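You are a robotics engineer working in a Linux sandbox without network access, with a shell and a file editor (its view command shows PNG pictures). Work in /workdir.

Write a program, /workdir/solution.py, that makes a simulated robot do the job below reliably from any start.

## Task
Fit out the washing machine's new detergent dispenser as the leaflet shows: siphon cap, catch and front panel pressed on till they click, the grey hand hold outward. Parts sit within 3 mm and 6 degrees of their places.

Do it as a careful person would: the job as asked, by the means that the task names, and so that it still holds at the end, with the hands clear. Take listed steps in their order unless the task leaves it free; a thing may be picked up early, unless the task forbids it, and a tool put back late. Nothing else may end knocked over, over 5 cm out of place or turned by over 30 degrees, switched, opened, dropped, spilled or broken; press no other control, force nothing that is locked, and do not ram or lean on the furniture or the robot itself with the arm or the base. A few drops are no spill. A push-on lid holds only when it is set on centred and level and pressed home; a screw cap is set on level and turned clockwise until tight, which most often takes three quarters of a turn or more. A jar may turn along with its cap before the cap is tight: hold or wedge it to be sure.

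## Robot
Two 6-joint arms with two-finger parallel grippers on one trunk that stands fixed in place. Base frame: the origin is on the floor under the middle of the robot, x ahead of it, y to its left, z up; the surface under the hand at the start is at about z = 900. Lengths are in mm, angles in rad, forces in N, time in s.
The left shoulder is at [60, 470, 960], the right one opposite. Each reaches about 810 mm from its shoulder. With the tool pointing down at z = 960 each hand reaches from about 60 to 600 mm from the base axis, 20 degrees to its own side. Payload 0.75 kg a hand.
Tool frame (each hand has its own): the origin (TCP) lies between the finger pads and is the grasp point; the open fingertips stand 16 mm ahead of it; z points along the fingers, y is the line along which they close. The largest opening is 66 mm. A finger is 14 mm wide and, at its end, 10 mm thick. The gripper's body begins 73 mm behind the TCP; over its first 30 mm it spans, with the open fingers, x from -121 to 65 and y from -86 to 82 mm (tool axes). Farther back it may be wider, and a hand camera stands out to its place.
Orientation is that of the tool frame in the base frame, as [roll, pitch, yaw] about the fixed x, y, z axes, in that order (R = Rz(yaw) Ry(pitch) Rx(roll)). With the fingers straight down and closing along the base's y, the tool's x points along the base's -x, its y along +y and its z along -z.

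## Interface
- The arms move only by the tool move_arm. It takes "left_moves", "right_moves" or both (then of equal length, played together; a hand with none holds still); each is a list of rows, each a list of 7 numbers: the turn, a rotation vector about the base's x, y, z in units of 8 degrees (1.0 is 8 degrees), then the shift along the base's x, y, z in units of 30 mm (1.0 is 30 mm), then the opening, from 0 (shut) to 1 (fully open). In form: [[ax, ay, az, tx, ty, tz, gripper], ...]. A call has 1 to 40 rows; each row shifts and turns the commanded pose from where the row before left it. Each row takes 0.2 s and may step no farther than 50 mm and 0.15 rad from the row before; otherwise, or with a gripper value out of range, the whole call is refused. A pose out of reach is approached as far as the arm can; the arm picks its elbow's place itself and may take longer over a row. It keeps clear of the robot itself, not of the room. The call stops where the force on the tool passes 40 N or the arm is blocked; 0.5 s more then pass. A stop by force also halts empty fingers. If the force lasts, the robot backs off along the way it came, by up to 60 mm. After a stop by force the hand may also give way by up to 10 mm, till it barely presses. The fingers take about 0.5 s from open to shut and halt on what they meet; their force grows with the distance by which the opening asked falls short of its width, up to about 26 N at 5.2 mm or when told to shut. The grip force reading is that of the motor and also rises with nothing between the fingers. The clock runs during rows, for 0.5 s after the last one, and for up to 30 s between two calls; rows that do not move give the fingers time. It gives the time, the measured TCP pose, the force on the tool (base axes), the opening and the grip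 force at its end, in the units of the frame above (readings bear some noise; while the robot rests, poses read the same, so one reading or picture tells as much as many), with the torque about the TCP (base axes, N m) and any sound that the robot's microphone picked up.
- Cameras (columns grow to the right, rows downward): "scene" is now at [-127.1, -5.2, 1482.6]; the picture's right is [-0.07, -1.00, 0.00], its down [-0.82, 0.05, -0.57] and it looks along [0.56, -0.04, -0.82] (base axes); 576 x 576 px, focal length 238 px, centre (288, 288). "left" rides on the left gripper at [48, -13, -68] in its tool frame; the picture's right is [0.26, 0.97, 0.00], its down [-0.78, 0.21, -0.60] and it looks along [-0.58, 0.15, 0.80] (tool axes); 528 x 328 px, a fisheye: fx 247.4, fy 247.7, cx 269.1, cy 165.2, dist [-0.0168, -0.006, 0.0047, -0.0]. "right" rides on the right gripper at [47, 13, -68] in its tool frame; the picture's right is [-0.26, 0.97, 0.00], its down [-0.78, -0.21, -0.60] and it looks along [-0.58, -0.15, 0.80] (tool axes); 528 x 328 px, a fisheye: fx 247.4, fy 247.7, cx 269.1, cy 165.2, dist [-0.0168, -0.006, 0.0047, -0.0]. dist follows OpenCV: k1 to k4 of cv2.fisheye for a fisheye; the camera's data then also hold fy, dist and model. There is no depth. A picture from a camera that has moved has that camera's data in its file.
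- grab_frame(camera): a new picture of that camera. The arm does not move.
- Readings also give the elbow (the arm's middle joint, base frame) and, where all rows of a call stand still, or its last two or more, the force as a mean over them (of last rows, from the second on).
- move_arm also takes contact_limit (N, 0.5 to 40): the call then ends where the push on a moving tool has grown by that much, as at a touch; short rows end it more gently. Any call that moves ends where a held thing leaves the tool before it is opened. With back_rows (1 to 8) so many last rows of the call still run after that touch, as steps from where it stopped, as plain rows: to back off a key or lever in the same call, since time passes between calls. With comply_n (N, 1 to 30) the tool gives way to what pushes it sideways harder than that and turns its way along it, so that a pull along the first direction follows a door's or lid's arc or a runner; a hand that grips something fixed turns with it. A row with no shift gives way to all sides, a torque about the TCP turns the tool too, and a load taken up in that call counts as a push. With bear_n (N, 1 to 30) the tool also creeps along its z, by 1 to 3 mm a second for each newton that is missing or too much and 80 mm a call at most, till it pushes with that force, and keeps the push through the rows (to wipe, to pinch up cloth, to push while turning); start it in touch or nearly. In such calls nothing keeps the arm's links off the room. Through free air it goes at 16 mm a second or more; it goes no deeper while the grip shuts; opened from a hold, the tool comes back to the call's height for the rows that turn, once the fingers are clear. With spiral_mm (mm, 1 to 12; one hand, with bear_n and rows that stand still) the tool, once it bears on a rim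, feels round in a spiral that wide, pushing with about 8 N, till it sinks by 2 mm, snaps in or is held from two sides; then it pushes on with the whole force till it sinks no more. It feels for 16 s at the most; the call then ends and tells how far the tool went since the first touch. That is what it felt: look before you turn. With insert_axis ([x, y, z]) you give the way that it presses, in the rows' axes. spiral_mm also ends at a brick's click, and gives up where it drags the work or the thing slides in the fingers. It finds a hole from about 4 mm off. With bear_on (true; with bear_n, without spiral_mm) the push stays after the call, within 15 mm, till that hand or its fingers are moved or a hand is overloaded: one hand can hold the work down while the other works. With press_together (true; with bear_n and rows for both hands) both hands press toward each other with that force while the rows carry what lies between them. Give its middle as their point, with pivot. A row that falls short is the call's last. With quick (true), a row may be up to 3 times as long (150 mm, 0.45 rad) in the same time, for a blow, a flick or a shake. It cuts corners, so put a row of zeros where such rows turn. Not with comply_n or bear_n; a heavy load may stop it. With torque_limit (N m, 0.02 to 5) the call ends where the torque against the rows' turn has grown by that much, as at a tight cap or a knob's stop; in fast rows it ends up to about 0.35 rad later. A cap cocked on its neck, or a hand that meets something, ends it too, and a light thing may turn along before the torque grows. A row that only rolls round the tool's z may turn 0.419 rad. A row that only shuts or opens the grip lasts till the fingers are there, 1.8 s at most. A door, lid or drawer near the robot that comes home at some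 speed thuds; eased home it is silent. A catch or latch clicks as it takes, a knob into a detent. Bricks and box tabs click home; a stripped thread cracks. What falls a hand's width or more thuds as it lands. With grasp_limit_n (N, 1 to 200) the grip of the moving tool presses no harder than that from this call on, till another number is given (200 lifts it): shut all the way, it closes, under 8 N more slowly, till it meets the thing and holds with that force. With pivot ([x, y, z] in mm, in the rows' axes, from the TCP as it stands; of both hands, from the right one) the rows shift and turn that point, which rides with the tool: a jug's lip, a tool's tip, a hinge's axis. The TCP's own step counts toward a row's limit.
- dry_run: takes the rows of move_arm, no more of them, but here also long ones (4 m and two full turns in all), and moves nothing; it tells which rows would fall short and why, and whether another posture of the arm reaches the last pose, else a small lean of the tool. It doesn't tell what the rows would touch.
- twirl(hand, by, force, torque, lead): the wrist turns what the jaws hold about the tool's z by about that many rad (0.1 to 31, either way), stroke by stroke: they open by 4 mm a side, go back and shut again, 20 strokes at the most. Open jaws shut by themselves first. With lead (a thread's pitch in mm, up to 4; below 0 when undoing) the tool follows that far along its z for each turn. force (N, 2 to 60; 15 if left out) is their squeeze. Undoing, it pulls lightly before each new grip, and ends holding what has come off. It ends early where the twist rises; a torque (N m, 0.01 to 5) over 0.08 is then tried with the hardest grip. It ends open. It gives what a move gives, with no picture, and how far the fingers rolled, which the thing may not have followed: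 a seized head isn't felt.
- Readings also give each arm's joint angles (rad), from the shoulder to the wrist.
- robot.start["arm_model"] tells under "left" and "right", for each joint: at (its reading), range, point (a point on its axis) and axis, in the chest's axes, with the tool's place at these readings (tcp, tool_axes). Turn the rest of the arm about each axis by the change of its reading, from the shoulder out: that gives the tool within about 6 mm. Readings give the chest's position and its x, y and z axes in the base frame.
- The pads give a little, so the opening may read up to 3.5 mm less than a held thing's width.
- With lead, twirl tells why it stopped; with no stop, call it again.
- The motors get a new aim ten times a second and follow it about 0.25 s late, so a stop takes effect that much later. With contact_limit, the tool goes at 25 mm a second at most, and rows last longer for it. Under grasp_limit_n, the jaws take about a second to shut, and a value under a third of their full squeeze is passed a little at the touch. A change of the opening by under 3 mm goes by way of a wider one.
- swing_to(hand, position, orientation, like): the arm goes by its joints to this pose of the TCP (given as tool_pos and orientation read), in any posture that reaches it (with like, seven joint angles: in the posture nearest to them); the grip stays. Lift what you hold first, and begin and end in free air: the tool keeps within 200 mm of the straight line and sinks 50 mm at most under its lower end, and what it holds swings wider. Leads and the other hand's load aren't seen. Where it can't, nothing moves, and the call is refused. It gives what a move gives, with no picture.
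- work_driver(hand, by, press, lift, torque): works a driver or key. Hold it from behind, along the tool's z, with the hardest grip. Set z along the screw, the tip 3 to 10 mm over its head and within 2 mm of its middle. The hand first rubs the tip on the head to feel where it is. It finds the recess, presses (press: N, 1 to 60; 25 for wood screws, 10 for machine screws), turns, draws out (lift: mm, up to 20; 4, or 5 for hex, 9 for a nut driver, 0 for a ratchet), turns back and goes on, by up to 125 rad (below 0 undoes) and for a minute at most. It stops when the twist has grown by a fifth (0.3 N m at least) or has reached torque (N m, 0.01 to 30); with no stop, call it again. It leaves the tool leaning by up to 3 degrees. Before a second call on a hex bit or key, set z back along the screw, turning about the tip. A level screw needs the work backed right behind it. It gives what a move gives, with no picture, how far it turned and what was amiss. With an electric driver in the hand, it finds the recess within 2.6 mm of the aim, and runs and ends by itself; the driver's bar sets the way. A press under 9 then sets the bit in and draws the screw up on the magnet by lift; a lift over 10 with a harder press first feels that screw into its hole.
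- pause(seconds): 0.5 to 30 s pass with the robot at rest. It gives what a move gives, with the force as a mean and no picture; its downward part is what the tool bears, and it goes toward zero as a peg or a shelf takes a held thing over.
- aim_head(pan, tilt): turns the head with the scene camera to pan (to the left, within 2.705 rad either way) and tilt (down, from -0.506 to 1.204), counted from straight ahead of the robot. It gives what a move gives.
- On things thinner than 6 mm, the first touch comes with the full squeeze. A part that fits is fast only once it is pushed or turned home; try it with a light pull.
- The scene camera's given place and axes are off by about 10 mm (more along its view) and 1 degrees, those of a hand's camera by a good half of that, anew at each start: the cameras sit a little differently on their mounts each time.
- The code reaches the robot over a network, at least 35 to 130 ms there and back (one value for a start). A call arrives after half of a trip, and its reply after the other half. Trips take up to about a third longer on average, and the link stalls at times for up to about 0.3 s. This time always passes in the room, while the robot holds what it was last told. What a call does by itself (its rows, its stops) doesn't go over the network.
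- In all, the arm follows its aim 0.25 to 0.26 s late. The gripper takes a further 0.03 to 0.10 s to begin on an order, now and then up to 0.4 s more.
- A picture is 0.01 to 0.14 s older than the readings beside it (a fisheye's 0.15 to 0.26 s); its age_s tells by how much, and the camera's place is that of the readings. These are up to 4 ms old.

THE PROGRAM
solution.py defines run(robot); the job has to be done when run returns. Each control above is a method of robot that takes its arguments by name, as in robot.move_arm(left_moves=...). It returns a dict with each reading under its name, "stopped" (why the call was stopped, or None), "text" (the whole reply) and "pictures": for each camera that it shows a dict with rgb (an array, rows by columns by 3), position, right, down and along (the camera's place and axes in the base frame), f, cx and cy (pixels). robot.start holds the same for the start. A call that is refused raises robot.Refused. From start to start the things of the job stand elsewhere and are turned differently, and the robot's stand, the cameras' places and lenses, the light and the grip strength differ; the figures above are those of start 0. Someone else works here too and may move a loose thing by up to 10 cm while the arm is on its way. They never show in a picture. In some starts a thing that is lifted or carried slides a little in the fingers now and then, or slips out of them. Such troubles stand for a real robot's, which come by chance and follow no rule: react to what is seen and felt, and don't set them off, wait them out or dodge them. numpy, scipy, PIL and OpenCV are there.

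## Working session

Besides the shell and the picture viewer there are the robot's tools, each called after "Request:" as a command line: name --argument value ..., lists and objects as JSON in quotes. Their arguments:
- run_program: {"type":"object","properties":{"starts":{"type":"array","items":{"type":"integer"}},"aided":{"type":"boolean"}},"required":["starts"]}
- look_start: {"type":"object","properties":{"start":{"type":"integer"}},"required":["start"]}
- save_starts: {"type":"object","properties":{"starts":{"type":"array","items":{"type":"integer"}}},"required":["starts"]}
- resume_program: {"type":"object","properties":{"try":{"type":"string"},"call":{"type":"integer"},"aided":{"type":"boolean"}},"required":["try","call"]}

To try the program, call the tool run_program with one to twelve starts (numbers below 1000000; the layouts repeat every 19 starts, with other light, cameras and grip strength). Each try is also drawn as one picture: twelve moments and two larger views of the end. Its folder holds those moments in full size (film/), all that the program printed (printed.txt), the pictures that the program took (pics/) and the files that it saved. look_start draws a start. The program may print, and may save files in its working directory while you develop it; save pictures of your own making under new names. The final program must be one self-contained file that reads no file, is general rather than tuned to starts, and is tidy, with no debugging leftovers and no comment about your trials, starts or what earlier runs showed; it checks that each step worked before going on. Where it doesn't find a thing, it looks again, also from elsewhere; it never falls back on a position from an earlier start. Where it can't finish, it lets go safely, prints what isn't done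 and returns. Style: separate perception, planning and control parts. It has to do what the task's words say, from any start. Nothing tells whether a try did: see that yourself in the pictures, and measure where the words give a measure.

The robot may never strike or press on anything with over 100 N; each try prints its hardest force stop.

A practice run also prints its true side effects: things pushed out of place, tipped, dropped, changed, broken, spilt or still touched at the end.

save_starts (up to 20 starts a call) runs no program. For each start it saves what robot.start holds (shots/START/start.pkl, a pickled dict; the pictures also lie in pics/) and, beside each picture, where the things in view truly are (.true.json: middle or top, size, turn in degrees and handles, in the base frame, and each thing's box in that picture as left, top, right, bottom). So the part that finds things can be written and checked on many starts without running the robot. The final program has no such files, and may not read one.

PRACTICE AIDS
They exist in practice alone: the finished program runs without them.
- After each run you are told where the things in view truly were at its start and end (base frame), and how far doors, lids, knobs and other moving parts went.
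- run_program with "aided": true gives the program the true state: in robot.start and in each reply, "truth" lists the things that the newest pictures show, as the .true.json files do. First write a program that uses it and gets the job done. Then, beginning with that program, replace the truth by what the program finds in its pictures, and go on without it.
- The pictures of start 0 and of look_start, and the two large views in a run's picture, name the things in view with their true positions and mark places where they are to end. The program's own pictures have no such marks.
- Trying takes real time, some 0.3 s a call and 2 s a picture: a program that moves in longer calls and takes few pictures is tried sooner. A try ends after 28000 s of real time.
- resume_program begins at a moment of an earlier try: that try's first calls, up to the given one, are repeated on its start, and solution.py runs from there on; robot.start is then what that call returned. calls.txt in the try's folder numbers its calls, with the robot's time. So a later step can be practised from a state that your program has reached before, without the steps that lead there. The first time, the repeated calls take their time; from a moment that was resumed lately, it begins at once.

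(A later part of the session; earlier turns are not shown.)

```bash
cd /workdir; cat src/d_pictures.py src/e_world.py
```

```text
# =============================================================================
# Perception: pictures
# =============================================================================
# For each colour, the mix of white-balanced red, green and blue that sets it off.
MIXES = {"blue": (-0.5, 0, 0.5), "green": (-0.45, 0.9, -0.45), "purple": (0, -0.9, 0.9),
         "white": (-1.36, 0, 1.8), "dark": (-0.3, -0.3, -0.3)}
WHITE_TINT = np.array([0.28, -0.03])  # white against the wood: blueness and greenness


def ramp(value, low, high):
    return np.clip((value - low) / (high - low), 0, 1)


class Picture:
    """One picture with its lens. Points are given in the camera's frame."""

    def __init__(self, name, data):
        self.name = name
        axes = np.array([data["right"], data["down"], data["along"]], float).T
        self.read_pose = pose(data["position"], Rotation.from_matrix(axes).as_matrix())
        self.focal = np.array([data["f"], data.get("fy", data["f"])])
        self.centre = np.array([data["cx"], data["cy"]])
        self.bend = data.get("dist")
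        self.rgb = cv2.GaussianBlur(data["rgb"].astype(np.float32), (0, 0), 0.6)
        self.size = np.array(self.rgb.shape[1::-1])
        red, green, blue = np.moveaxis(np.log(self.rgb + 6), -1, 0)
        self.tint = np.stack([blue - red, green - (red + blue) / 2], -1)
        self.shade = self.rgb.mean(-1)
        self.shade /= np.percentile(self.shade, 80)
        self.share, self.layers = {}, {}
        self.explained = np.zeros(self.shade.shape, bool)  # pixels of the job's own things

    def balance(self, wood):
        """Sort the pixels into colours, given the tint of the counter's wood."""
        u, v = np.moveaxis(self.tint - wood, -1, 0).astype(np.float32)
        lit = ramp(self.shade, 0.3, 0.45)
        plain, bluish = lit * (1 - ramp(np.abs(v), 0.08, 0.18)), ramp(np.abs(u), 0.07, 0.15)
        self.share = {"wood": plain * (1 - bluish),
                      "white": plain * bluish * (u > 0) * (1 - ramp(u, 0.5, 0.7)),
                      "blue": ramp(u, 0.5, 0.85) * ramp(v, -0.25, -0.15),
                      "green": ramp(v, 0.15, 0.4) * ramp(u, 0, 0.15),
                      "purple": ramp(-v, 0.12, 0.25) * ramp(u, 0.2, 0.35),
                      "cloth": ramp(-v, 0.12, 0.25) * (1 - ramp(u, 0.2, 0.35)),
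                      "dark": 1 - lit}
        u, v = wood + WHITE_TINT
        around = cv2.GaussianBlur(self.rgb.mean(-1), (0, 0), 8) + 0.3 * np.percentile(self.rgb, 80)
        balanced = self.rgb * np.exp([u / 2, -v, -u / 2]) * 1.3 / around[..., None]
        self.layers = {colour: np.dstack([balanced @ mix, self.shade]).astype(np.float32)
                       for colour, mix in MIXES.items()}

    def project(self, points):
        if self.bend is None:
            return points[..., :2] / np.maximum(points[..., 2:], 1) * self.focal + self.centre
        radius = length(points[..., :2]) + 1e-9
        angle = np.arctan2(radius, points[..., 2])
        angle = np.where(angle < 1.07, angle * np.polyval([*self.bend[::-1], 1], angle ** 2), 9)
        return points[..., :2] * (angle / radius)[..., None] * self.focal + self.centre

    def shows(self, pixels, border=3):
        return ((pixels >= border) & (pixels < self.size - 1 - border)).all(-1)

    def read(self, layer, pixels):
        """A layer's values at the nearest pixels."""
        column, row = np.moveaxis(np.clip(pixels + 0.5, 0, self.size - 1).astype(int), -1, 0)
        return layer[row, column]

    def cover(self, points, grow=0):
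        """The pixels inside the hull of some points."""
        mask = np.zeros(self.shade.shape, np.uint8)
        pixels = self.project(points)
        pixels = pixels[self.shows(pixels, -300)]
        if len(pixels) > 2:
            cv2.fillConvexPoly(mask, cv2.convexHull(np.rint(pixels).astype(np.int32)), 1)
        return cv2.dilate(mask, np.ones((2 * grow + 1, 2 * grow + 1))) > 0

    def filling(self, points, colour, ignored):
        """How well a colour fills the hull of some points, with bare wood all round it."""
        inside, around = self.cover(points), self.cover(points, 5) & ~self.cover(points, 1)
        inside, around = inside & ~ignored, around & ~ignored
        own, wood = self.share[colour], self.share["wood"]
        return own[inside].sum() / (inside.sum() + 1) + (wood - own)[around].sum() / (around.sum() + 1)


def hand_hold_agrees(picture, place, hidden):
    """Up to 1 if the panel, placed so, has its grey hand hold where the picture has it, and
    down to -1 if that is on the other side. hidden tells which points other things hide."""
    eye, vote = inverse(place)[:3, 3], 0.0
    for side in (-1, 1):
        facing = side * eye[0] > 0.3 * eye[2]
        if side * eye[0] < -0.12 * eye[2]:
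            continue
        spots = ((13.5, 55), (9, 20)) if facing else ((13, 57), (0, 68))
        lines = apply(place, np.array([[(side * x, y, z) for y in range(-42, 43, 6)] for x, z in spots]))
        pixels = picture.project(lines)
        hold, white = picture.read(picture.shade, pixels)
        telling = (picture.shows(pixels) & ~hidden(lines.reshape(-1, 3)).reshape(2, -1)).all(0)
        grey = ramp(-hold / (white + 0.01), -0.85, -0.65) * (1 - picture.read(picture.share["wood"], pixels[0]))
        vote -= side * (2 * grey - 1)[telling & (white > 0.3)].sum() / len(telling)
    return np.clip(vote, -1, 1)


class Probe:
    """Where the picture has edges, across each edge of a shape placed before the camera."""

    def __init__(self, picture, edges, colour, place, reach):
        points = apply(place, edges.point)
        pixels = picture.project(points)
        shown = picture.shows(pixels)
        edges, points, pixels = edges[shown], points[shown], pixels[shown]
        self.count = len(edges)
        if not self.count:
            return
        # How each pixel moves when its point moves along the camera's axes.
        flow = (picture.project(points[:, None] + 0.01 * np.eye(3)) - pixels[:, None]) / 0.01
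        along, inward = (np.einsum("ij,ijk->ik", way @ place[:3, :3].T, flow)
                         for way in (edges.tangent, edges.inward))
        along = unit(along)
        across = along[:, ::-1] * (-1, 1)
        across *= np.where((across * inward).sum(1) < 0, -1, 1)[:, None]
        by_shift = np.einsum("ijk,ik->ij", flow, across)
        # The last column lets all outlines swell or shrink a little, as blur makes them.
        self.slopes = np.c_[by_shift, np.cross(points - place[:3, 3], by_shift), np.ones(len(edges))]

        stations = np.arange(-reach - 1, reach + 1.1, 0.5)
        lines = pixels[:, None] + stations[:, None] * across[:, None]
        profile = sum(cv2.remap(picture.layers[colour], np.float32(lines + side * along[:, None]),
                                None, cv2.INTER_LINEAR, borderMode=cv2.BORDER_REPLICATE)
                      for side in (-1.5, 0, 1.5)) / 3
        tinted, shaded = np.moveaxis(profile[:, 2:] - profile[:, :-2], -1, 0)
        outermost, of_top = edges.outermost[:, None], edges.of_top[:, None]
        if colour == "white":
            inner = np.where(of_top, np.maximum(shaded, -0.3 * shaded), 0.6 * np.abs(shaded))
            rise = np.where(outermost, np.maximum(tinted, 0) + 0.25 * np.abs(shaded), inner)
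        else:
            rise = np.where(outermost, np.maximum(tinted, 0), 0.5 * np.abs(shaded))
        before, here, after = rise[:, :-2], rise[:, 1:-1], rise[:, 2:]
        peak = (here > before) & (here >= after)
        between_stations = 0.25 * (before - after) / np.minimum(before + after - 2 * here, -1e-6)
        self.offsets = np.where(peak, stations[2:-2] + between_stations, 0)
        self.strength = np.where(peak, here ** 2 / (here ** 2 + 0.04 ** 2), 0)
        self.telling = edges.outermost | (edges.of_top & (colour == "white"))

    def likelihood(self, step, width):
        miss = self.offsets - (self.slopes @ step)[:, None]
        return self.strength * np.exp(-0.5 * (miss / width) ** 2)


@dataclass
class Match:
    """How well a shape fits a picture."""
    place: np.ndarray  # in the camera's frame
    covariance: np.ndarray
    quality: float  # about the share of its outlines that lie on edges of the picture
    surprise: float  # squared standard deviations from the guess
    count: int

    @property
    def merit(self):
        return self.quality - 0.002 * self.surprise


def fit_edges(picture, edges, colour, guess, prior, place, widths):
    """Draw a shape from place onto the picture's edges, looking ever less widely for them."""
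    known = np.diag(np.full(7, 0.25 ** -2))
    known[:6, :6] = np.linalg.inv(prior)
    for width in widths:
        probe = Probe(picture, edges, colour, place, np.ceil(2.5 * width))
        if probe.count < 8:
            return Match(place, prior, 0, 0, 0)
        step, strayed = np.zeros(7), np.r_[step_between(guess, place), 0]
        for _ in range(5):
            likelihood = probe.likelihood(step, width)
            total = likelihood.sum(1)
            weight = total / (total + 0.25) * np.where(probe.telling, 1, 0.4) / (2 * width ** 2)
            target = (likelihood * probe.offsets).sum(1) / (total + 1e-9)
            weighted = probe.slopes.T * weight
            information = weighted @ probe.slopes + known
            step = np.linalg.solve(information, weighted @ target - known @ strayed)
        place = nudged(place, step[:6])
    agreement = probe.likelihood(step, 1.0).max(1)[probe.telling]
    strayed = step_between(guess, place)
    return Match(place, np.linalg.inv(information)[:6, :6], agreement.sum() / (len(agreement) + 2),
                 strayed @ known[:6, :6] @ strayed, probe.count)


def match_shape(picture, edges_at, colour, guess, prior):
    """The best fit near a guess; edges_at gives the edges in sight for a place."""
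    edges = edges_at(guess)
    if len(edges) < 8:
        return Match(guess, prior, 0, 0, 0)
    steps = np.random.default_rng(0).multivariate_normal(np.zeros(6), prior, 24)
    starts = np.array([guess] + [nudged(guess, 1.2 * step) for step in steps])
    pixels = picture.project(apply(starts, edges.point[::max(1, len(edges) // 12)]))
    doubt = np.median(length(pixels[1:] - pixels[0]))
    few = edges[::len(edges) // 150 + 1]
    widths = (6, 3.5, 2, 1.2) if doubt > 5 else (3.5, 2, 1.2)
    rough = max((fit_edges(picture, few, colour, guess, prior, start, widths)
                 for start in starts[:int(np.clip(1.5 * doubt, 2, 25))]), key=lambda m: m.merit)
    return fit_edges(picture, edges_at(rough.place), colour, guess, prior, rough.place,
                     (1.5, 1, 0.8))


def likely_places(picture, from_base, kind, rest, area, ignored, count=3):
    """Places in an area of the counter where a thing, resting so, would cover its colour
    and little more. Pixels that are ignored tell nothing either way."""
    shape, own = kind.shape, picture.share[kind.colour] * ~ignored
    pace = np.clip(shape.radius / 14, 3, 8)
    spots = np.stack(np.meshgrid(*(np.arange(low, high, pace) for low, high in area),
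                                 COUNTER + apply(rest, shape.middle)[2]), -1).reshape(-1, 3)
    pixels = picture.project(apply(from_base, spots))
    spots = spots[picture.shows(pixels) & (picture.read(own, pixels) > 0.4)]
    if not len(spots):
        return []

    inside = apply(rest, shape.samples(36, inset=1.5 if kind.colour != "white" else 2.5))
    inside = inside[inside[:, 2] > 3 * kind.rest]
    corners = apply(rest, shape.corners)
    low, high = corners.min(0), corners.max(0)
    gap = 3 + 1.5 * np.median(length(apply(from_base, spots))) / picture.focal[0]
    ring = np.array([(x, y, z) for z in (0, high[2]) for x, y in itertools.product(
        *(np.linspace(a - gap, b + gap, 5) for a, b in zip(low[:2], high[:2])))
        if not (low[0] - gap < x < high[0] + gap and low[1] - gap < y < high[1] + gap)])
    inner = np.where(ignored, 0.3, own)
    outer = np.where(ignored, -0.1, 0.3 * picture.share["wood"] - own)

    yaws = np.arange(0, np.pi, max(5 * DEG, 1.5 * pace / length(high - low) * 2))
    scores = np.zeros((len(yaws), len(spots)))
    for score, yaw in zip(scores, yaws):
        places = from_base @ on_counter(spots[:, 0], spots[:, 1], yaw)
        pixels = picture.project(apply(places, inside))
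        score += np.where(picture.shows(pixels), picture.read(inner, pixels), 0.3).mean(1)
        good = score > 0.45
        around = picture.read(outer, picture.project(apply(places[good], ring)))
        score[good] += around.reshape(-1, 2, len(ring) // 2).max(1).mean(1)
    found = []
    while len(found) < count and scores.max() > 0.5:
        turned, at = np.unravel_index(scores.argmax(), scores.shape)
        found.append(on_counter(*spots[at, :2], yaws[turned]) @ rest)
        alike = np.abs(wrapped(2 * (yaws - yaws[turned]))) < 50 * DEG
        scores[np.ix_(alike | (len(kind.turns) > 2), length(spots - spots[at]) < 25)] = 0
    return found


# =============================================================================
# Perception: what is where
# =============================================================================
JOINT_ERROR = np.diag((np.array([1.2, 1.0, 1.0, 2.0, 1.5, 2.0]) * DEG) ** 2)
PLAY = spread(1.3, 0.45 * DEG)  # what the joints' errors leave unexplained, anew in each posture
VIEW_NOISE = spread(0.25, 0.15 * DEG)
WORK_AREA = ((230, 700), (-900, 420))
FOUND_DOUBT = spread((6, 6, 0.4), np.array([0.4, 0.4, 8]) * DEG)
HELD_DOUBT = spread((0.6, 1.0, 0.6), 1.2 * DEG)
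GOOD_FIT = 0.5


class Belief:
    """A joint Gaussian over small corrections, in named blocks of six numbers."""

    def __init__(self, names):
        self.block = {name: np.arange(6 * i, 6 * i + 6) for i, name in enumerate(names)}
        self.mean = np.zeros(6 * len(names))
        self.covariance = np.zeros((len(self.mean), len(self.mean)))

    def __getitem__(self, name):
        return self.mean[self.block[name]]

    def fade(self, name, covariance, keep=0.0):
        """Keep only a share of what is known of a block and add new doubt."""
        block = self.block[name]
        self.mean[block] *= keep
        self.covariance[block] *= keep
        self.covariance[:, block] *= keep
        self.covariance[np.ix_(block, block)] += covariance

    def predict(self, function, names):
        """The pose that a function of these blocks gives, its covariance and its slopes."""
        value, slopes = function(), np.zeros((6, len(self.mean)))
        for index in np.concatenate([self.block[name] for name in names]):
            self.mean[index] += 1e-5
            slopes[:, index] = step_between(value, function()) / 1e-5
            self.mean[index] -= 1e-5
        return value, slopes @ self.covariance @ slopes.T + VIEW_NOISE, slopes

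    def learn(self, guess, prior, slopes, match):
        gain = self.covariance @ slopes.T @ np.linalg.inv(prior)
        self.mean += gain @ step_between(guess, match.place)
        self.covariance -= gain @ (prior - match.covariance) @ gain.T


@dataclass
class Thing:
    parent: object  # None for the counter, a hand's name, or the dispenser
    anchor: np.ndarray  # its pose in the parent's frame, before the belief's correction
    seen: int = 0  # close looks that agreed since it was last moved
    missed: int = 0  # clear looks in a row that did not show it


class World:
    """The true poses of hands, cameras and things, learnt from readings and pictures."""

    def __init__(self, start):
        self.belief = Belief([(what, hand) for what in ("joints", "play", "mount") for hand in HANDS]
                             + ["scene", STAND, *KINDS])
        self.things, self.reading, self.opening, self.mount = {}, {}, {}, {}
        self.wood = {camera: [] for camera in (*HANDS, "scene")}
        self.finger_looks = dict.fromkeys(HANDS, 0)
        self.scene = None
        self.feel(start)
        for hand in HANDS:
            camera = Picture(hand, start["pictures"][hand]).read_pose
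            self.mount[hand] = inverse(self.reading[hand]) @ camera
            self.belief.fade(("joints", hand), JOINT_ERROR)
            self.belief.fade(("play", hand), PLAY)
            self.belief.fade(("mount", hand),
                             turned_spread(spread((5, 5, 10), 0.5 * DEG), self.mount[hand]))

    # ---- Poses
    def true_tool(self, hand, reading):
        joints = joints_for(hand, reading)
        return nudged(tool_at(hand, joints + self.belief["joints", hand]), self.belief["play", hand])

    def reading_for(self, hand, tool):
        """What the arm reads when its tool truly has this pose."""
        joints = joints_for(hand, nudged(tool, -self.belief["play", hand]))
        return tool_at(hand, joints - self.belief["joints", hand])

    def tool(self, hand):
        return self.true_tool(hand, self.reading[hand])

    def camera(self, name):
        if name == "scene":
            return nudged(self.scene, self.belief["scene"])
        return self.tool(name) @ nudged(self.mount[name], self.belief["mount", name])

    def local(self, kind):
        """A thing's pose in its parent's frame."""
        return nudged(self.things[kind].anchor, self.belief[kind])

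    def place(self, kind):
        parent = self.things[kind].parent
        if parent is None:
            return self.local(kind)
        return (self.tool(parent) if parent in HANDS else self.place(parent)) @ self.local(kind)

    def _blocks(self, item):
        """The blocks of the belief that the pose of a camera or a thing depends on."""
        if item in HANDS:
            return [("joints", item), ("play", item), ("mount", item)]
        if item in self.things:
            return [item] + self._blocks(self.things[item].parent)
        return [] if item is None else [item]

    # ---- Events
    def feel(self, reply):
        """Take in the readings of a reply."""
        for hand in HANDS:
            rotation = Rotation.from_euler("xyz", reply[f"{hand}_orientation"]).as_matrix()
            self._read(hand, pose(reply[f"{hand}_tool_pos"], rotation))
            self.opening[hand] = reply[f"{hand}_opening"]

    def _read(self, hand, reading):
        if hand in self.reading:
            step = step_between(self.reading[hand], reading)
            keep = np.exp(-(length(step[:3]) + 200 * length(step[3:])) / 120)
            self.belief.fade(("play", hand), (1 - keep ** 2) * PLAY, keep)
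            self.belief.fade(("joints", hand), (1 - keep) * 0.002 * JOINT_ERROR, 1.0)
        self.reading[hand] = reading

    def put(self, kind, parent, anchor, doubt):
        """Start afresh with a thing; the doubt is given in the parent's axes."""
        self.things[kind] = Thing(parent, anchor)
        self.belief.fade(kind, doubt)

    def loosen(self, kind, doubt):
        self.belief.fade(kind, doubt, keep=1.0)

    def attach(self, kind, hand, grip):
        """The fingers have shut on a thing: it lies square between the pads."""
        planned = inverse(grip)
        strayed = step_between(planned, inverse(self.tool(hand)) @ self.place(kind))
        self.put(kind, hand, nudged(planned, strayed * (1, 0, 1, 0, 1, 0)), HELD_DOUBT)

    def detach(self, kind):
        """A thing was let go on the counter."""
        place = self.place(kind)
        self.put(kind, None, on_counter(*place[:2, 3], yaw_of(place)), FOUND_DOUBT)

    # ---- Looking
    def develop(self, camera, data):
        """Make a picture ready for use."""
        picture = Picture(camera, data)
        if camera != "scene":
            self._read(camera, picture.read_pose @ inverse(self.mount[camera]))
        elif self.scene is None or length(step_between(self.scene, picture.read_pose)[3:]) > 0.01:
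            self.scene = picture.read_pose
            self.belief.fade("scene", turned_spread(spread((8, 8, 15), DEG), self.scene))
        picture.balance(self._wood_tint(picture))
        if camera != "scene" and self.finger_looks[camera] < 3 and self.opening[camera] > 60:
            self._see_fingers(picture)
        return picture

    def _wood_tint(self, picture):
        """The wood is the warmest common tint among all that this camera saw of the counter."""
        spots = on_counter(*np.meshgrid(np.arange(380, 700, 12), np.arange(-800, 400, 12)), 0)
        spots = apply(inverse(self.camera(picture.name)), spots[..., :3, 3].reshape(-1, 3))
        pixels = picture.project(spots)
        pixels = pixels[picture.shows(pixels) & (picture.read(picture.shade, pixels) > 0.5)]
        self.wood[picture.name].append(picture.read(picture.tint, pixels))
        tints = np.concatenate(self.wood[picture.name])
        tints = tints[np.abs(tints[:, 1]) < 0.2]
        if len(tints) < 50:
            return -WHITE_TINT
        return np.median(tints[tints[:, 0] < np.percentile(tints[:, 0], 15) + 0.08], axis=0)

    def _see_fingers(self, picture):
        """Learn how the camera sits on its hand from the outline of the fingers."""
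        hand = picture.name
        guess, prior, slopes = self.belief.predict(
            lambda: inverse(nudged(self.mount[hand], self.belief["mount", hand])), [("mount", hand)])
        edges = finger_edges(self.opening[hand])
        match = match_shape(picture, lambda _: edges, "dark", guess, prior)
        if match.quality > 0.65:
            self.belief.learn(guess, prior, slopes, match)
            self.finger_looks[hand] += 1

    def hidden(self, camera, eye, points, but, tool=None):
        """Which points the hands and all things but one hide from a camera at eye.
        With tool, the camera's own hand is taken to stand there."""
        hidden = np.zeros(len(points), bool)
        for hand in HANDS:
            own = hand == camera
            to_tool = inverse(tool if own and tool is not None else self.tool(hand))
            holds = but in self.things and self.things[but].parent == hand
            hidden |= hand_hides(apply(to_tool, points), apply(to_tool, eye), self.opening[hand],
                                 0.6 if own else 1.0 if holds else 4.0, body=not own)
        for kind in self.things.keys() - {but}:
            ends = apply(inverse(self.place(kind)), np.vstack([eye, points]))
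            hidden |= kind.shape.crosses(ends[1:], ends[0] + 0 * points, 0.5)
        return hidden

    def _match(self, picture, kind):
        """Fit a thing near where it is believed to be; also gives what learn needs."""
        camera = self.camera(picture.name)
        blocks = dict.fromkeys(self._blocks(picture.name) + self._blocks(kind))
        guess, prior, slopes = self.belief.predict(
            lambda: inverse(self.camera(picture.name)) @ self.place(kind), blocks)

        def edges_at(place):
            edges = kind.shape.edges_from(inverse(place)[:3, 3])
            points = apply(place, edges.point)
            apart = kind.shape.spacing * picture.focal[0] / length(points)
            stations = np.floor(np.cumsum(np.minimum(apart / 2.5, 1)))
            keep = (np.diff(stations, prepend=-1) > 0) & picture.shows(picture.project(points), -20)
            edges, points = edges[keep], apply(camera, points[keep])
            return edges[~self.hidden(picture.name, camera[:3, 3], points, kind)]

        return guess, prior, slopes, match_shape(picture, edges_at, kind.colour, guess, prior)

    def _hand_hold(self, picture, match):
        camera = self.camera(picture.name)
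        return hand_hold_agrees(picture, match.place, lambda points: self.hidden(
            picture.name, camera[:3, 3], apply(camera, points), PANEL))

    def in_sight(self, picture, kind):
        """The share of a thing that a picture should show from close by."""
        camera = self.camera(picture.name)
        points = apply(self.place(kind), kind.shape.point[::len(kind.shape.point) // 40])
        seen = apply(inverse(camera), points)
        shown = picture.shows(picture.project(seen)) & (length(seen) < 250 + 2 * kind.shape.radius)
        return (shown & ~self.hidden(picture.name, camera[:3, 3], points, kind)).mean()

    def track(self, picture, kind):
        """Correct the belief by a thing, if it is about where it is believed to be."""
        *prediction, match = self._match(picture, kind)
        thing = self.things[kind]
        found = match.merit > GOOD_FIT and match.count >= 15 and match.surprise < 28
        if kind is PANEL and self._hand_hold(picture, match) < -0.45:
            found = False
        if found:
            self.belief.learn(*prediction, match)
            thing.seen += picture.name != "scene"
        thing.missed = 0 if found else thing.missed + 1
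        return found

    def locate(self, picture, kind):
        """Track a thing, or search round its place if that fails or it was not yet seen closely."""
        thing = self.things[kind]
        if thing.parent is not None:
            return self.track(picture, kind)
        place = self.place(kind)
        if thing.seen and self.track(picture, kind):
            return True
        x, y = place[:2, 3]
        return self.find(picture, kind, ((x - 140, x + 140), (y - 140, y + 140)))

    def find(self, picture, kind, area=WORK_AREA):
        """Search an area of the counter for a thing, wherever it was believed to be."""
        from_base = inverse(self.camera(picture.name))
        ignored = picture.share["dark"] > 0.5
        for other in self.things.keys() - {kind, STAND}:
            if other.colour == kind.colour:
                ignored |= picture.cover(apply(from_base @ self.place(other), other.shape.outline), 2)
        top, best = 0, self._snapshot()
        before = self.place(kind) if kind in self.things else np.zeros((4, 4))
        places = likely_places(picture, from_base, kind, pose(kind.rest * Z), area, ignored)
        for place, flip in itertools.product(places, (0,) if 180 in kind.turns else (0, np.pi)):
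            self.put(kind, None, place @ pose(rotation=about(Z, flip)), FOUND_DOUBT)
            self._stand_under(kind)
            match = self._match(picture, kind)[-1]
            rating = match.merit + picture.filling(
                apply(match.place, kind.shape.outline), kind.colour, ignored)
            if kind is PANEL:
                rating += 0.3 * self._hand_hold(picture, match)
            rating += 0.08 * self.place(kind)[:3, 0] @ before[:3, 0] * (180 not in kind.turns)
            if rating > top and match.merit > (0.2 if picture.name == "scene" else GOOD_FIT):
                top, best = rating, self._snapshot()
        self.things, self.belief.mean, self.belief.covariance = best
        if top:
            self.track(picture, kind)
            self._stand_under(kind)
        return top > 0

    def adjust_scene(self, picture, rough):
        """Learn how the head's camera sits from things that it showed at rough places, now
        that they have been seen closely. One that seems to have been moved is left out."""
        shifts = {kind: (self.place(kind) - place)[:3, 3] for kind, place in rough.items()
                  if kind in KINDS and kind in self.things and self.things[kind].seen}
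        for kind, shift in shifts.items():
            if length(shift - np.median(list(shifts.values()), axis=0)) < 30:
                self.track(picture, kind)

    def _snapshot(self):
        return dict(self.things), self.belief.mean.copy(), self.belief.covariance.copy()

    def _stand_under(self, kind):
        """A flap that is upright on the counter is in its stand."""
        if kind is FLAP:
            place = self.place(FLAP)
            self.put(STAND, None, on_counter(*place[:2, 3], yaw_of(place)), FOUND_DOUBT)
```

```bash
cd /workdir; cat src/f_counter.py src/g_motion.py src/h_task.py
```

```text
class Counter:
    """Where the counter ends and what else stands on it, as a scene picture shows it.

    A thing can only be as high as the picture shows no wood along its upright."""
    PACE = 10.0
    LOW, HIGH = np.array([150, -1000, COUNTER]), np.array([900, 900, COUNTER + 450])
    LIP = 8.0  # the counter's front face makes it seem to reach this much nearer
    FLAT, LOW_THING, TALL_THING = 2, 9, 29  # heights, in cells

    def __init__(self, world, picture):
        from_base = inverse(world.camera("scene"))
        for kind in world.things:
            picture.explained |= picture.cover(
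                apply(from_base @ world.place(kind), kind.shape.outline), 4)
        known = picture.explained
        wood, cloth = (cv2.medianBlur(np.float32(picture.share[colour]), 3)
                       for colour in ("wood", "cloth"))
        plainly = cv2.erode(np.uint8((wood + cloth < 0.35) & ~known), np.ones((4, 4))) > 0
        wood, cloth = wood > 0.6, cloth > 0.6
        other = cv2.morphologyEx(np.uint8(~wood & ~cloth & ~known), cv2.MORPH_CLOSE, np.ones((7, 7)))
        other = cv2.morphologyEx(other, cv2.MORPH_OPEN, np.ones((4, 4))) > 0
        other &= (cv2.dilate(np.uint8(plainly), np.ones((25, 13))) > 0) & ~known

        axes = [np.arange(low, high, self.PACE) for low, high in zip(self.LOW, self.HIGH)]
        cells = np.stack(np.meshgrid(*axes, indexing="ij"), -1)
        pixels = picture.project(apply(from_base, cells))
        bare = picture.read(wood | known, pixels[:, np.abs(axes[1] + 100) < 300, 0]).mean(1)
        first = np.argmax((bare > 0.5)[:-7] & (np.convolve(bare, np.ones(8), "valid") > 4))
        self.edge = axes[0][first + 2] + self.LIP - self.PACE * (
            0.5 + np.minimum(2 * bare[max(first - 1, 0):first + 2], 1).sum())

        height = np.logical_and.accumulate(picture.read(other, pixels), axis=2).sum(2)
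        tall = cv2.dilate(np.uint8(height > self.LOW_THING), np.ones((9, 9))) > 0
        height[tall & (height > self.FLAT)] = self.TALL_THING
        height = np.maximum(height, self.FLAT * picture.read(cloth & ~known, pixels[:, :, 0]))
        height[axes[0] < self.edge + 30] = 0
        free = np.arange(len(axes[2])) >= height[..., None]
        self.room = distance_transform_edt(free, self.PACE) - self.PACE / 2

    def distance(self, points):
        """How far the points are from all that stands on the counter besides the job's things."""
        cell = np.clip(np.rint((points - self.LOW) / self.PACE), 0, np.array(self.room.shape) - 1)
        return self.room[tuple(np.moveaxis(cell.astype(int), -1, 0))]


# =============================================================================
# Planning: free room, ways and viewpoints
# =============================================================================
CLUTTER_MARGIN = 12.0  # on top of the margin kept from the job's own things
ARM_MARGIN = 25.0
WAY_MARGIN = 15.0


def gaps_to(kind, place, balls):
    """How far each ball stays from a thing at a place."""
    points, radii = apply(inverse(place), balls[..., :3]), balls[..., 3]
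    distance = length(points - np.clip(points, *kind.shape.bounds))
    near = distance - radii < 20
    distance[near] = kind.shape.distance(points[near])
    return distance - radii


class Obstacles:
    """All that a hand must keep clear of, as it stands now."""

    def __init__(self, world, counter, hand, without=(), other_arm=True):
        self.counter, self.hand = counter, hand
        self.held = [kind for kind, thing in world.things.items() if thing.parent == hand]
        self.things = {kind: world.place(kind) for kind in world.things
                       if kind not in (*self.held, *without)}
        self.tool_balls = np.vstack([hand_balls(world.opening[hand])] + [
            carried(world.local(kind), kind.shape.balls) for kind in self.held])
        other = OTHER[hand]
        self.arm = np.zeros((0, 4))
        if other_arm:
            self.keep_from(other, world.tool(other), world.opening[other])

    def keep_from(self, hand, tool, opening):
        self.arm = np.vstack([self.arm, arm_balls(hand, joints_for(hand, tool), hand_balls(opening))])

    def gaps(self, balls):
        """For each obstacle, how far sets of balls stay from it."""
        middles, radii = balls[..., :3], balls[..., 3]
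        over = np.maximum(middles[..., 2] - COUNTER, self.counter.edge - 30 - middles[..., 0])
        gaps = {"counter": over - radii,
                "clutter": self.counter.distance(middles) - radii - CLUTTER_MARGIN}
        gaps.update({kind: gaps_to(kind, place, balls) for kind, place in self.things.items()})
        if len(self.arm):
            apart = length(middles[..., None, :] - self.arm[:, :3]) - self.arm[:, 3]
            gaps["arm"] = apart.min(-1) - radii - ARM_MARGIN
        return {obstacle: gap.min(-1) for obstacle, gap in gaps.items()}

    def clearance(self, joints):
        """How far the arm and its load stay from everything, for each set of joint angles."""
        return np.min(list(self.gaps(arm_balls(self.hand, joints, self.tool_balls)).values()), 0)


def drawn_in(hand, joints, radius=130.0, height=1120.0):
    """The arm drawn back near its shoulder, with the same swing and roll and the tool down."""
    tool = pose(SHOULDER[hand] * (1, 1, 0) + about(Z, joints[0]) @ (radius, 0, height),
                about(Z, joints[0]) @ DOWN)
    return np.r_[joints_for(hand, tool)[:5], joints[5]]


def parked(hand, joints):
    return drawn_in(hand, np.r_[-0.35 if hand == "right" else 0, 0, 0, 0, 0, joints[5]])


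def overhead(hand, tool, rise):
    """Joint angles with the tool so much higher, and nearer to the shoulder if it must be."""
    inward = unit((SHOULDER[hand] - tool[:3, 3]) * (1, 1, 0))
    joints = joints_for(hand, shifted(tool, rise * Z + np.arange(0, 120, 10)[:, None] * inward))
    return joints[np.argmax(joints[:, 2] > min(0.9, joints_for(hand, tool)[2]) - 0.05)]


def joint_line(start, end, pace=0.04):
    return np.linspace(start, end, 2 + int((np.abs(end - start) * (1, 1, 1, 0.5, 0.5, 0.25)).max() / pace))


def find_way(obstacles, start, goal):
    """Corners of a short clear way in joint space from start to goal, or None."""
    hand, ends = obstacles.hand, np.array([start, goal])
    margin = min(WAY_MARGIN, obstacles.clearance(ends).min() - 1)
    stops = [start, goal]
    for end in ends:
        tool = tool_at(hand, end)
        stops += [joints_for(hand, shifted(tool, rise * Z)) for rise in (35, 80)]
        stops += [end + lift * np.array([0, -1, 0.4, 0, 0.3, 0]) for lift in (0.15, 0.4)]
        stops += [drawn_in(hand, end, radius) for radius in (130, 300)]
    stops = np.array(stops[:2] + [stop for stop in stops[2:] if room_in(stop) > -0.05
                                  and obstacles.clearance(stop) > margin])
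    costs = 0.1 + length((stops[:, None] - stops) * (1, 1, 1, 0.4, 0.4, 0.2))
    checked = set()
    while True:
        before = dijkstra(costs, indices=0, return_predecessors=True)[1]
        if before[1] < 0:
            return None
        way = [1]
        while way[0]:
            way.insert(0, before[way[0]])
        for leg in set(zip(way, way[1:])) - checked:
            checked.add(leg)
            if obstacles.clearance(joint_line(*stops[list(leg)])).min() < margin:
                costs[leg] = np.inf
                break
        else:
            return stops[way]


def viewpoints(world, hand, target, distances, rises):
    """Tool poses in reach from which a hand's camera has the target in view."""
    bearing, rise, distance, lean, aside = (a.ravel() for a in np.meshgrid(
        np.arange(-180, 180, 15) * DEG, np.array(rises) * DEG, distances,
        np.array([-20, 0, 20, 40, 60]) * DEG, np.array([-25, 0, 25]) * DEG))
    sight = (about(Z, bearing) @ about(Y, rise))[..., 0]
    rotation = about(Z, bearing + aside) @ about(Y, -lean) @ DOWN
    eyes = target - sight * distance[:, None]
    tools = pose(eyes - rotation @ world.mount[hand][:3, 3], rotation)
    seen = apply(inverse(tools @ world.mount[hand]), target)
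    off_middle = length(seen[:, :2] / seen[:, 2:] / (0.7, 0.4))
    room = room_in(joints_for(hand, tools))
    keep = (room > 0.1) & (seen[:, 2] > 0) & (off_middle < 1)
    return tools[keep], (0.3 * off_middle ** 2 + 0.03 / room)[keep]


def find_view(world, obstacles, points, cost_of, distances, rises, margin=WAY_MARGIN):
    """The way to a clear pose from which a hand sees these points best, or None.
    cost_of rates the camera's places."""
    hand = obstacles.hand
    start = joints_for(hand, world.tool(hand))
    tools, costs = viewpoints(world, hand, points.mean(0), distances, rises)
    joints = joints_for(hand, tools)
    eyes = apply(tools, world.mount[hand][:3, 3])
    costs += cost_of(eyes) + 0.1 * length(joints - start)
    clear = np.flatnonzero(obstacles.clearance(joints) > margin)
    best = clear[np.argsort(costs[clear])][:60]
    for index in best:
        costs[index] += 4 * world.hidden(hand, eyes[index], points, None, tools[index]).mean()
    ways = (find_way(obstacles, start, joints[index]) for index in best[np.argsort(costs[best])][:6])
    return next((way for way in ways if way is not None), None)


# =============================================================================
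# Planning: grips and moves
# =============================================================================
# The dispenser stands where only one hand reaches it, and most parts where only the other
# does. So it is drawn along the counter to a bench: a place where the parts can be fitted.
# Parts that are in the way, or that can't be taken as they must be held, are set down
# elsewhere first. Costs are counted in such extra moves.
LEANS = np.array([0, 12, -12, 24, -24, 36, -36, 48, -48]) * DEG
HOVER = 32.0  # a hand comes straight down from this far over a grip
SLACK, RELEASE = 20.0, 10.0  # how much wider than a thing the fingers open, before and after
TOUCH_MARGIN, DRAG_MARGIN, ELBOW_ROOM = 5.0, 15.0, 40.0
UNREACHED = 6.0


@dataclass
class Move:
    """A hand takes a thing and brings it to a goal."""
    kind: Kind
    hand: str
    grip: np.ndarray  # the tool's pose in the thing's frame
    goal: np.ndarray  # the thing's pose on the counter, or in the dispenser's frame if it fits
    fits: bool = False


@functools.cache
def grips_on(kind):
    """Tool poses in a thing's frame, by grip and by its like turns, and a cost for each grip."""
    tools, costs = [], []
    flips = (0,) if 180 in kind.turns else (0, 180)
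    for (*point, closing), flip, lean in itertools.product(kind.holds, flips, LEANS):
        rotation = about(Z, (closing - 90 + flip) * DEG) @ about(Y, lean) @ DOWN
        tools.append(pose(rotation=about(Z, np.array(kind.turns) * DEG))
                     @ pose(point - rotation @ PAD, rotation))
        costs.append(0.3 * lean ** 2 + (kind is DISPENSER) * 0.002 * np.hypot(*point[:2]))
    return np.array(tools), np.array(costs)[:, None]


def strain(hand, tools, rise=HOVER):
    """The cost of working at tool poses and rise over them: high with the arm stretched."""
    joints = joints_for(hand, np.stack([tools, shifted(tools, rise * Z)]))
    room, elbow = room_in(joints).min(0), joints[..., 2].min(0)
    return np.where(room > 0.08, (0.62 / elbow) ** 5 + 0.01 / (room + 0.01), np.inf)


def grip_costs(kind, hand, places, rise=HOVER):
    """The cost of each grip and turn on a thing at each of some places."""
    tools, costs = grips_on(kind)
    total = np.full((len(places), *tools.shape[:2]), np.inf)
    near = length(places[:, :3, 3] - SHOULDER[hand]) < 700 + kind.shape.radius
    total[near] = costs + strain(hand, places[near, None, None] @ tools, rise)
    return total


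@functools.cache
def seat_hindrance(kind):
    """Infinite for the grips and turns with which a part can't be left in its seat."""
    balls = carried(pose(kind.seat) @ grips_on(kind)[0], hand_balls(kind.width + RELEASE))
    gaps = [gaps_to(DISPENSER, pose(), balls), balls[..., 2] - balls[..., 3] - 10]
    gaps += [gaps_to(part, pose(part.seat), balls) for part in PARTS[:PARTS.index(kind) + 1]]
    return np.where(np.min(gaps, axis=(0, -1)) > 2, 0, np.inf)


def places_on_counter(kind, edge, depth, ys, yaws):
    """A grid of places where a thing stands safely behind the counter's edge."""
    places = on_counter(*np.meshgrid(edge + np.arange(45, depth, 25), ys, np.array(yaws) * DEG))
    places = places.reshape(-1, 4, 4)
    return places[apply(places, kind.shape.corners)[..., 0].min(1) > edge + 12]


def slide(start, ends, count=13):
    """The poses on the way from a place on the counter to one or many others."""
    share = np.linspace(0, 1, count)
    x, y = (start[i, 3] + (ends[..., i, 3, None] - start[i, 3]) * share for i in (0, 1))
    return on_counter(x, y, yaw_of(start) + wrapped(yaw_of(ends) - yaw_of(start))[..., None] * share)


def floor_gap(kind, places, points):
    """How far the nearest of some points stays from a thing's footprint at each place."""
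    local = apply(inverse(places), points)[..., :2]
    return length(local - np.clip(local, *kind.shape.bounds[:, :2])).min(-1)


def footprint(kind, places):
    """Points all round a thing's footprint at one place or many."""
    low, high = kind.shape.bounds[:, :2]
    xs, ys = (np.linspace(a, b, 2 + int((b - a) / 25)) for a, b in zip(low, high))
    ring = [(x, y, 5) for x in xs for y in ys if x in xs[[0, -1]] or y in ys[[0, -1]]]
    return apply(places, ring)


class Planner:
    """Chooses the next move from where everything stands now."""

    def __init__(self, world, edge):
        self.world, self.edge = world, edge
        self.benches = places_on_counter(DISPENSER, edge, 200, range(-360, 300, 30), range(0, 360, 15))
        self.bench_seats = {(kind, hand): self.seat_costs(kind, hand, self.benches).min(-1)
                            for kind in PARTS for hand in HANDS}
        self.spots = {}

    @staticmethod
    def seat_costs(kind, hand, benches):
        costs = grip_costs(kind, hand, benches @ pose(kind.seat), kind.entry + 15)
        return 2 * costs + seat_hindrance(kind)

    def next_move(self, counter, parts):
        """A move toward fitting these parts in turn, or None if there is none."""
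        self.parts = parts
        self.obstacles = {hand: Obstacles(self.world, counter, hand, other_arm=False)
                          for hand in HANDS}
        self.takes = {(kind, hand): self._take_costs(kind, hand)
                      for kind in (DISPENSER, *parts) for hand in HANDS}
        moves = (self._first_move(bench, drag) for bench, drag in self._best_benches())
        return next((move for move in itertools.islice(moves, 30) if move), None)

    # ---- Taking
    def _hindrance(self, kind, hand, tools, opening, without=()):
        """What other things cost a hand at these tool poses, and how near each comes."""
        gaps = self.obstacles[hand].gaps(carried(tools, hand_balls(opening)))
        gaps = {other: gap for other, gap in gaps.items() if other not in without}
        cost = 0
        for other, gap in gaps.items():
            if other is kind or other == "counter":
                cost += np.where(gap < 2, np.inf, 0)
            else:
                cost += np.where(gap < TOUCH_MARGIN, 1.5 if other in self.parts else np.inf,
                                 0.3 * ramp(-gap, -20, -TOUCH_MARGIN))
        return cost, gaps

    def _take_costs(self, kind, hand):
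        place = self.world.place(kind)
        costs = grip_costs(kind, hand, place[None])[0]
        reached = np.isfinite(costs)
        costs[reached] += self._hindrance(kind, hand, place @ grips_on(kind)[0][reached],
                                          kind.width + SLACK)[0]
        return costs

    def _unless_blocked(self, move, keep_free, bench, waiting):
        """The move itself, or one that clears away a part that the hand would touch."""
        kind, tool = move.kind, self.world.place(move.kind) @ move.grip
        gaps = self._hindrance(kind, move.hand, tool, kind.width + SLACK, (kind,))[1]
        blockers = [other for other in self.parts if gaps.get(other, np.inf) < TOUCH_MARGIN]
        if not blockers:
            return move
        hand = carried(tool, hand_balls(kind.width + SLACK))[:, :3]
        keep_free = np.vstack([keep_free, hand[hand[:, 2] < COUNTER + 110]])
        return self._set_aside(blockers[0], keep_free, bench, (*waiting, kind))

    # ---- The bench
    def _outlook(self, kind, benches, seats):
        """What it will cost to fit a part at each bench, given the costs at its seat."""
        takes = {hand: self.takes[kind, hand].min(-1) for hand in HANDS}
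        seat = apply(benches, kind.seat)
        options = [UNREACHED + length(seat - self.world.place(kind)[:3, 3]) / 200]
        for hand in HANDS:
            options += [(takes[hand] + seats[hand]).min(-1),
                        1.2 + takes[hand].min() + seats[hand].min(-1),
                        2.5 + takes[OTHER[hand]].min() + seats[hand].min(-1)]
        return np.min(options, axis=0)

    def _best_benches(self):
        """Benches with the drag that leads there (None: it stands there), the cheapest first."""
        here = self.world.place(DISPENSER)
        stay = sum(self._outlook(kind, here[None], {
            hand: self.seat_costs(kind, hand, here[None]).min(-1) for hand in HANDS})[0]
            for kind in self.parts)
        costs = sum(self._outlook(kind, self.benches, {
            hand: self.bench_seats[kind, hand] for hand in HANDS}) for kind in self.parts)
        costs += 0.8 + 0.001 * length(self.benches[:, :3, 3] - here[:3, 3])
        costs += 0.15 * np.abs(wrapped(yaw_of(self.benches) - yaw_of(here)))
        for kind, gap in self._swept(self.benches).items():
            costs += np.where(gap < 0, 1.1 if kind in self.parts else np.inf,
                              0.3 * ramp(-gap, -20, 0))
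        checked = [(stay, here, None)]
        for index in np.argsort(costs):
            while checked and checked[0][0] <= costs[index]:
                yield checked.pop(0)[1:]
            if costs[index] == np.inf:
                return
            cost, drag = self._drag(self.benches[index])
            if drag:
                checked.append((costs[index] + cost, drag.goal, drag))
                checked.sort(key=lambda option: option[0])

    def _swept(self, benches):
        """The room to spare between each obstacle and the dispenser on its way to benches."""
        obstacles, ways = self.obstacles["left"], slide(self.world.place(DISPENSER), benches)
        ring = footprint(DISPENSER, ways)
        gaps = {kind: floor_gap(DISPENSER, ways, footprint(kind, obstacles.things[kind]))
                for kind in (STAND, *self.parts) if kind in obstacles.things}
        gaps["clutter"] = obstacles.counter.distance(ring).min(-1)
        gaps["edge"] = ring[..., 0].min(-1) - self.edge + 25
        margins = np.linspace(0, 4 * DRAG_MARGIN, ways.shape[-3])
        return {obstacle: (gap - np.minimum(np.maximum(gap[..., :1] - 3, margins),
                                            DRAG_MARGIN))[..., 1:].min(-1)
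                for obstacle, gap in gaps.items()}

    def _drag(self, bench):
        """The cost of the best grip for drawing the dispenser to a bench, and that move."""
        best, grips = (np.inf, None), grips_on(DISPENSER)[0][:, 0]
        way = slide(self.world.place(DISPENSER), bench, 7)
        for hand in HANDS:
            costs = self.takes[DISPENSER, hand][:, 0].copy()
            usable = np.isfinite(costs)
            costs[usable] += strain(hand, bench @ grips[usable])
            for index in np.argsort(costs)[:6]:
                if costs[index] >= best[0]:
                    break
                tools = way @ grips[index]
                cost = costs[index] + strain(hand, tools[1:-1], 0).max() / 2 + self._hindrance(
                    None, hand, tools, DISPENSER.width + SLACK, (DISPENSER, *PARTS))[0].max()
                if cost < best[0] and np.abs(np.diff(joints_for(hand, tools)[:, 5])).max() < 2:
                    best = cost, Move(DISPENSER, hand, grips[index], bench)
        return best

    def _first_move(self, bench, drag):
        way = slide(self.world.place(DISPENSER), bench)
        keep_free = footprint(DISPENSER, way).reshape(-1, 3)
        if drag is None:
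            return self._toward_seat(self.parts[0], keep_free, bench)
        blockers = [kind for kind, gap in self._swept(bench).items() if gap < 0]
        if not blockers:
            return self._unless_blocked(drag, keep_free, bench, ())
        moves = (self._set_aside(kind, keep_free, bench) for kind in blockers)
        return next((move for move in moves if move), None)

    # ---- The parts
    def _toward_seat(self, kind, keep_free, bench):
        """Fit a part, or else set it down where it can be taken as its seat needs."""
        best, grips = (np.inf, None), grips_on(kind)[0]
        for hand in HANDS:
            seats, takes = self.seat_costs(kind, hand, bench[None])[0], self.takes[kind, hand]
            seats += self._hindrance(None, hand, bench @ pose(kind.seat) @ grips,
                                     kind.width + RELEASE, (DISPENSER, STAND, *PARTS))[0]
            costs = takes[:, :, None] + seats[:, None]
            grip, taken, left = np.unravel_index(costs.argmin(), costs.shape)
            if costs.min() < best[0]:
                goal = pose(kind.seat) @ grips[grip, left] @ inverse(grips[grip, taken])
                best = costs.min(), Move(kind, hand, grips[grip, taken], goal, fits=True)
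        if best[0] > 1.5:
            move = self._set_aside(kind, keep_free, bench, under=best[0] - 1.2)
            if move:
                return move
        return best[1] and self._unless_blocked(best[1], keep_free, bench, ())

    def _spots(self, kind):
        """Places to set a part down, and the cost of each hand's grips there."""
        if kind not in self.spots:
            spots = places_on_counter(kind, self.edge, 280, range(-780, 400, 30),
                                      range(0, 360 // len(kind.turns), 30))
            self.spots[kind] = spots, {hand: grip_costs(kind, hand, spots) for hand in HANDS}
        return self.spots[kind]

    def _set_aside(self, kind, keep_free, bench, waiting=(), under=np.inf):
        """A move of a part to a free place from which it is cheap to fit, or None."""
        if kind in waiting or kind is FLAP:  # the flap can't stand without its stand
            return None
        (spots, grip_cost), grips = self._spots(kind), grips_on(kind)[0]
        obstacles = self.obstacles["left"]
        later = np.min([(grip_cost[hand].min(-1)
                         + self.seat_costs(kind, hand, bench[None]).min(-1)).min(-1)
                        for hand in HANDS], axis=0)
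        taken = np.vstack([keep_free] + [footprint(other, place) for other, place
                                         in obstacles.things.items() if other is not kind])
        room = np.minimum(floor_gap(kind, spots, taken),
                          obstacles.counter.distance(footprint(kind, spots)).min(-1))
        room[floor_gap(DISPENSER, bench, spots[:, None, :3, 3]) < 1] = 0
        costs = np.minimum(later, UNREACHED) + np.where(room < 25, np.inf, ramp(-room, -ELBOW_ROOM, -25))
        costs += 0.001 * length(spots[:, :3, 3] - obstacles.things[kind][:3, 3])
        costs = np.array([costs[:, None] + self.takes[kind, hand].min(-1) + grip_cost[hand].min(-1)
                          for hand in HANDS])
        for index in np.argsort(costs, axis=None)[:200]:
            side, spot, grip = np.unravel_index(index, costs.shape)
            if not costs[side, spot, grip] < under:
                break
            hand = HANDS[side]
            tool = spots[spot] @ grips[grip, grip_cost[hand][spot, grip].argmin()]
            if self._hindrance(None, hand, tool, kind.width + SLACK, (kind,))[0] < 1:
                held = grips[grip, self.takes[kind, hand][grip].argmin()]
                move = Move(kind, hand, held, tool @ inverse(held))
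                return self._unless_blocked(move, keep_free, bench, waiting)
        return None
```

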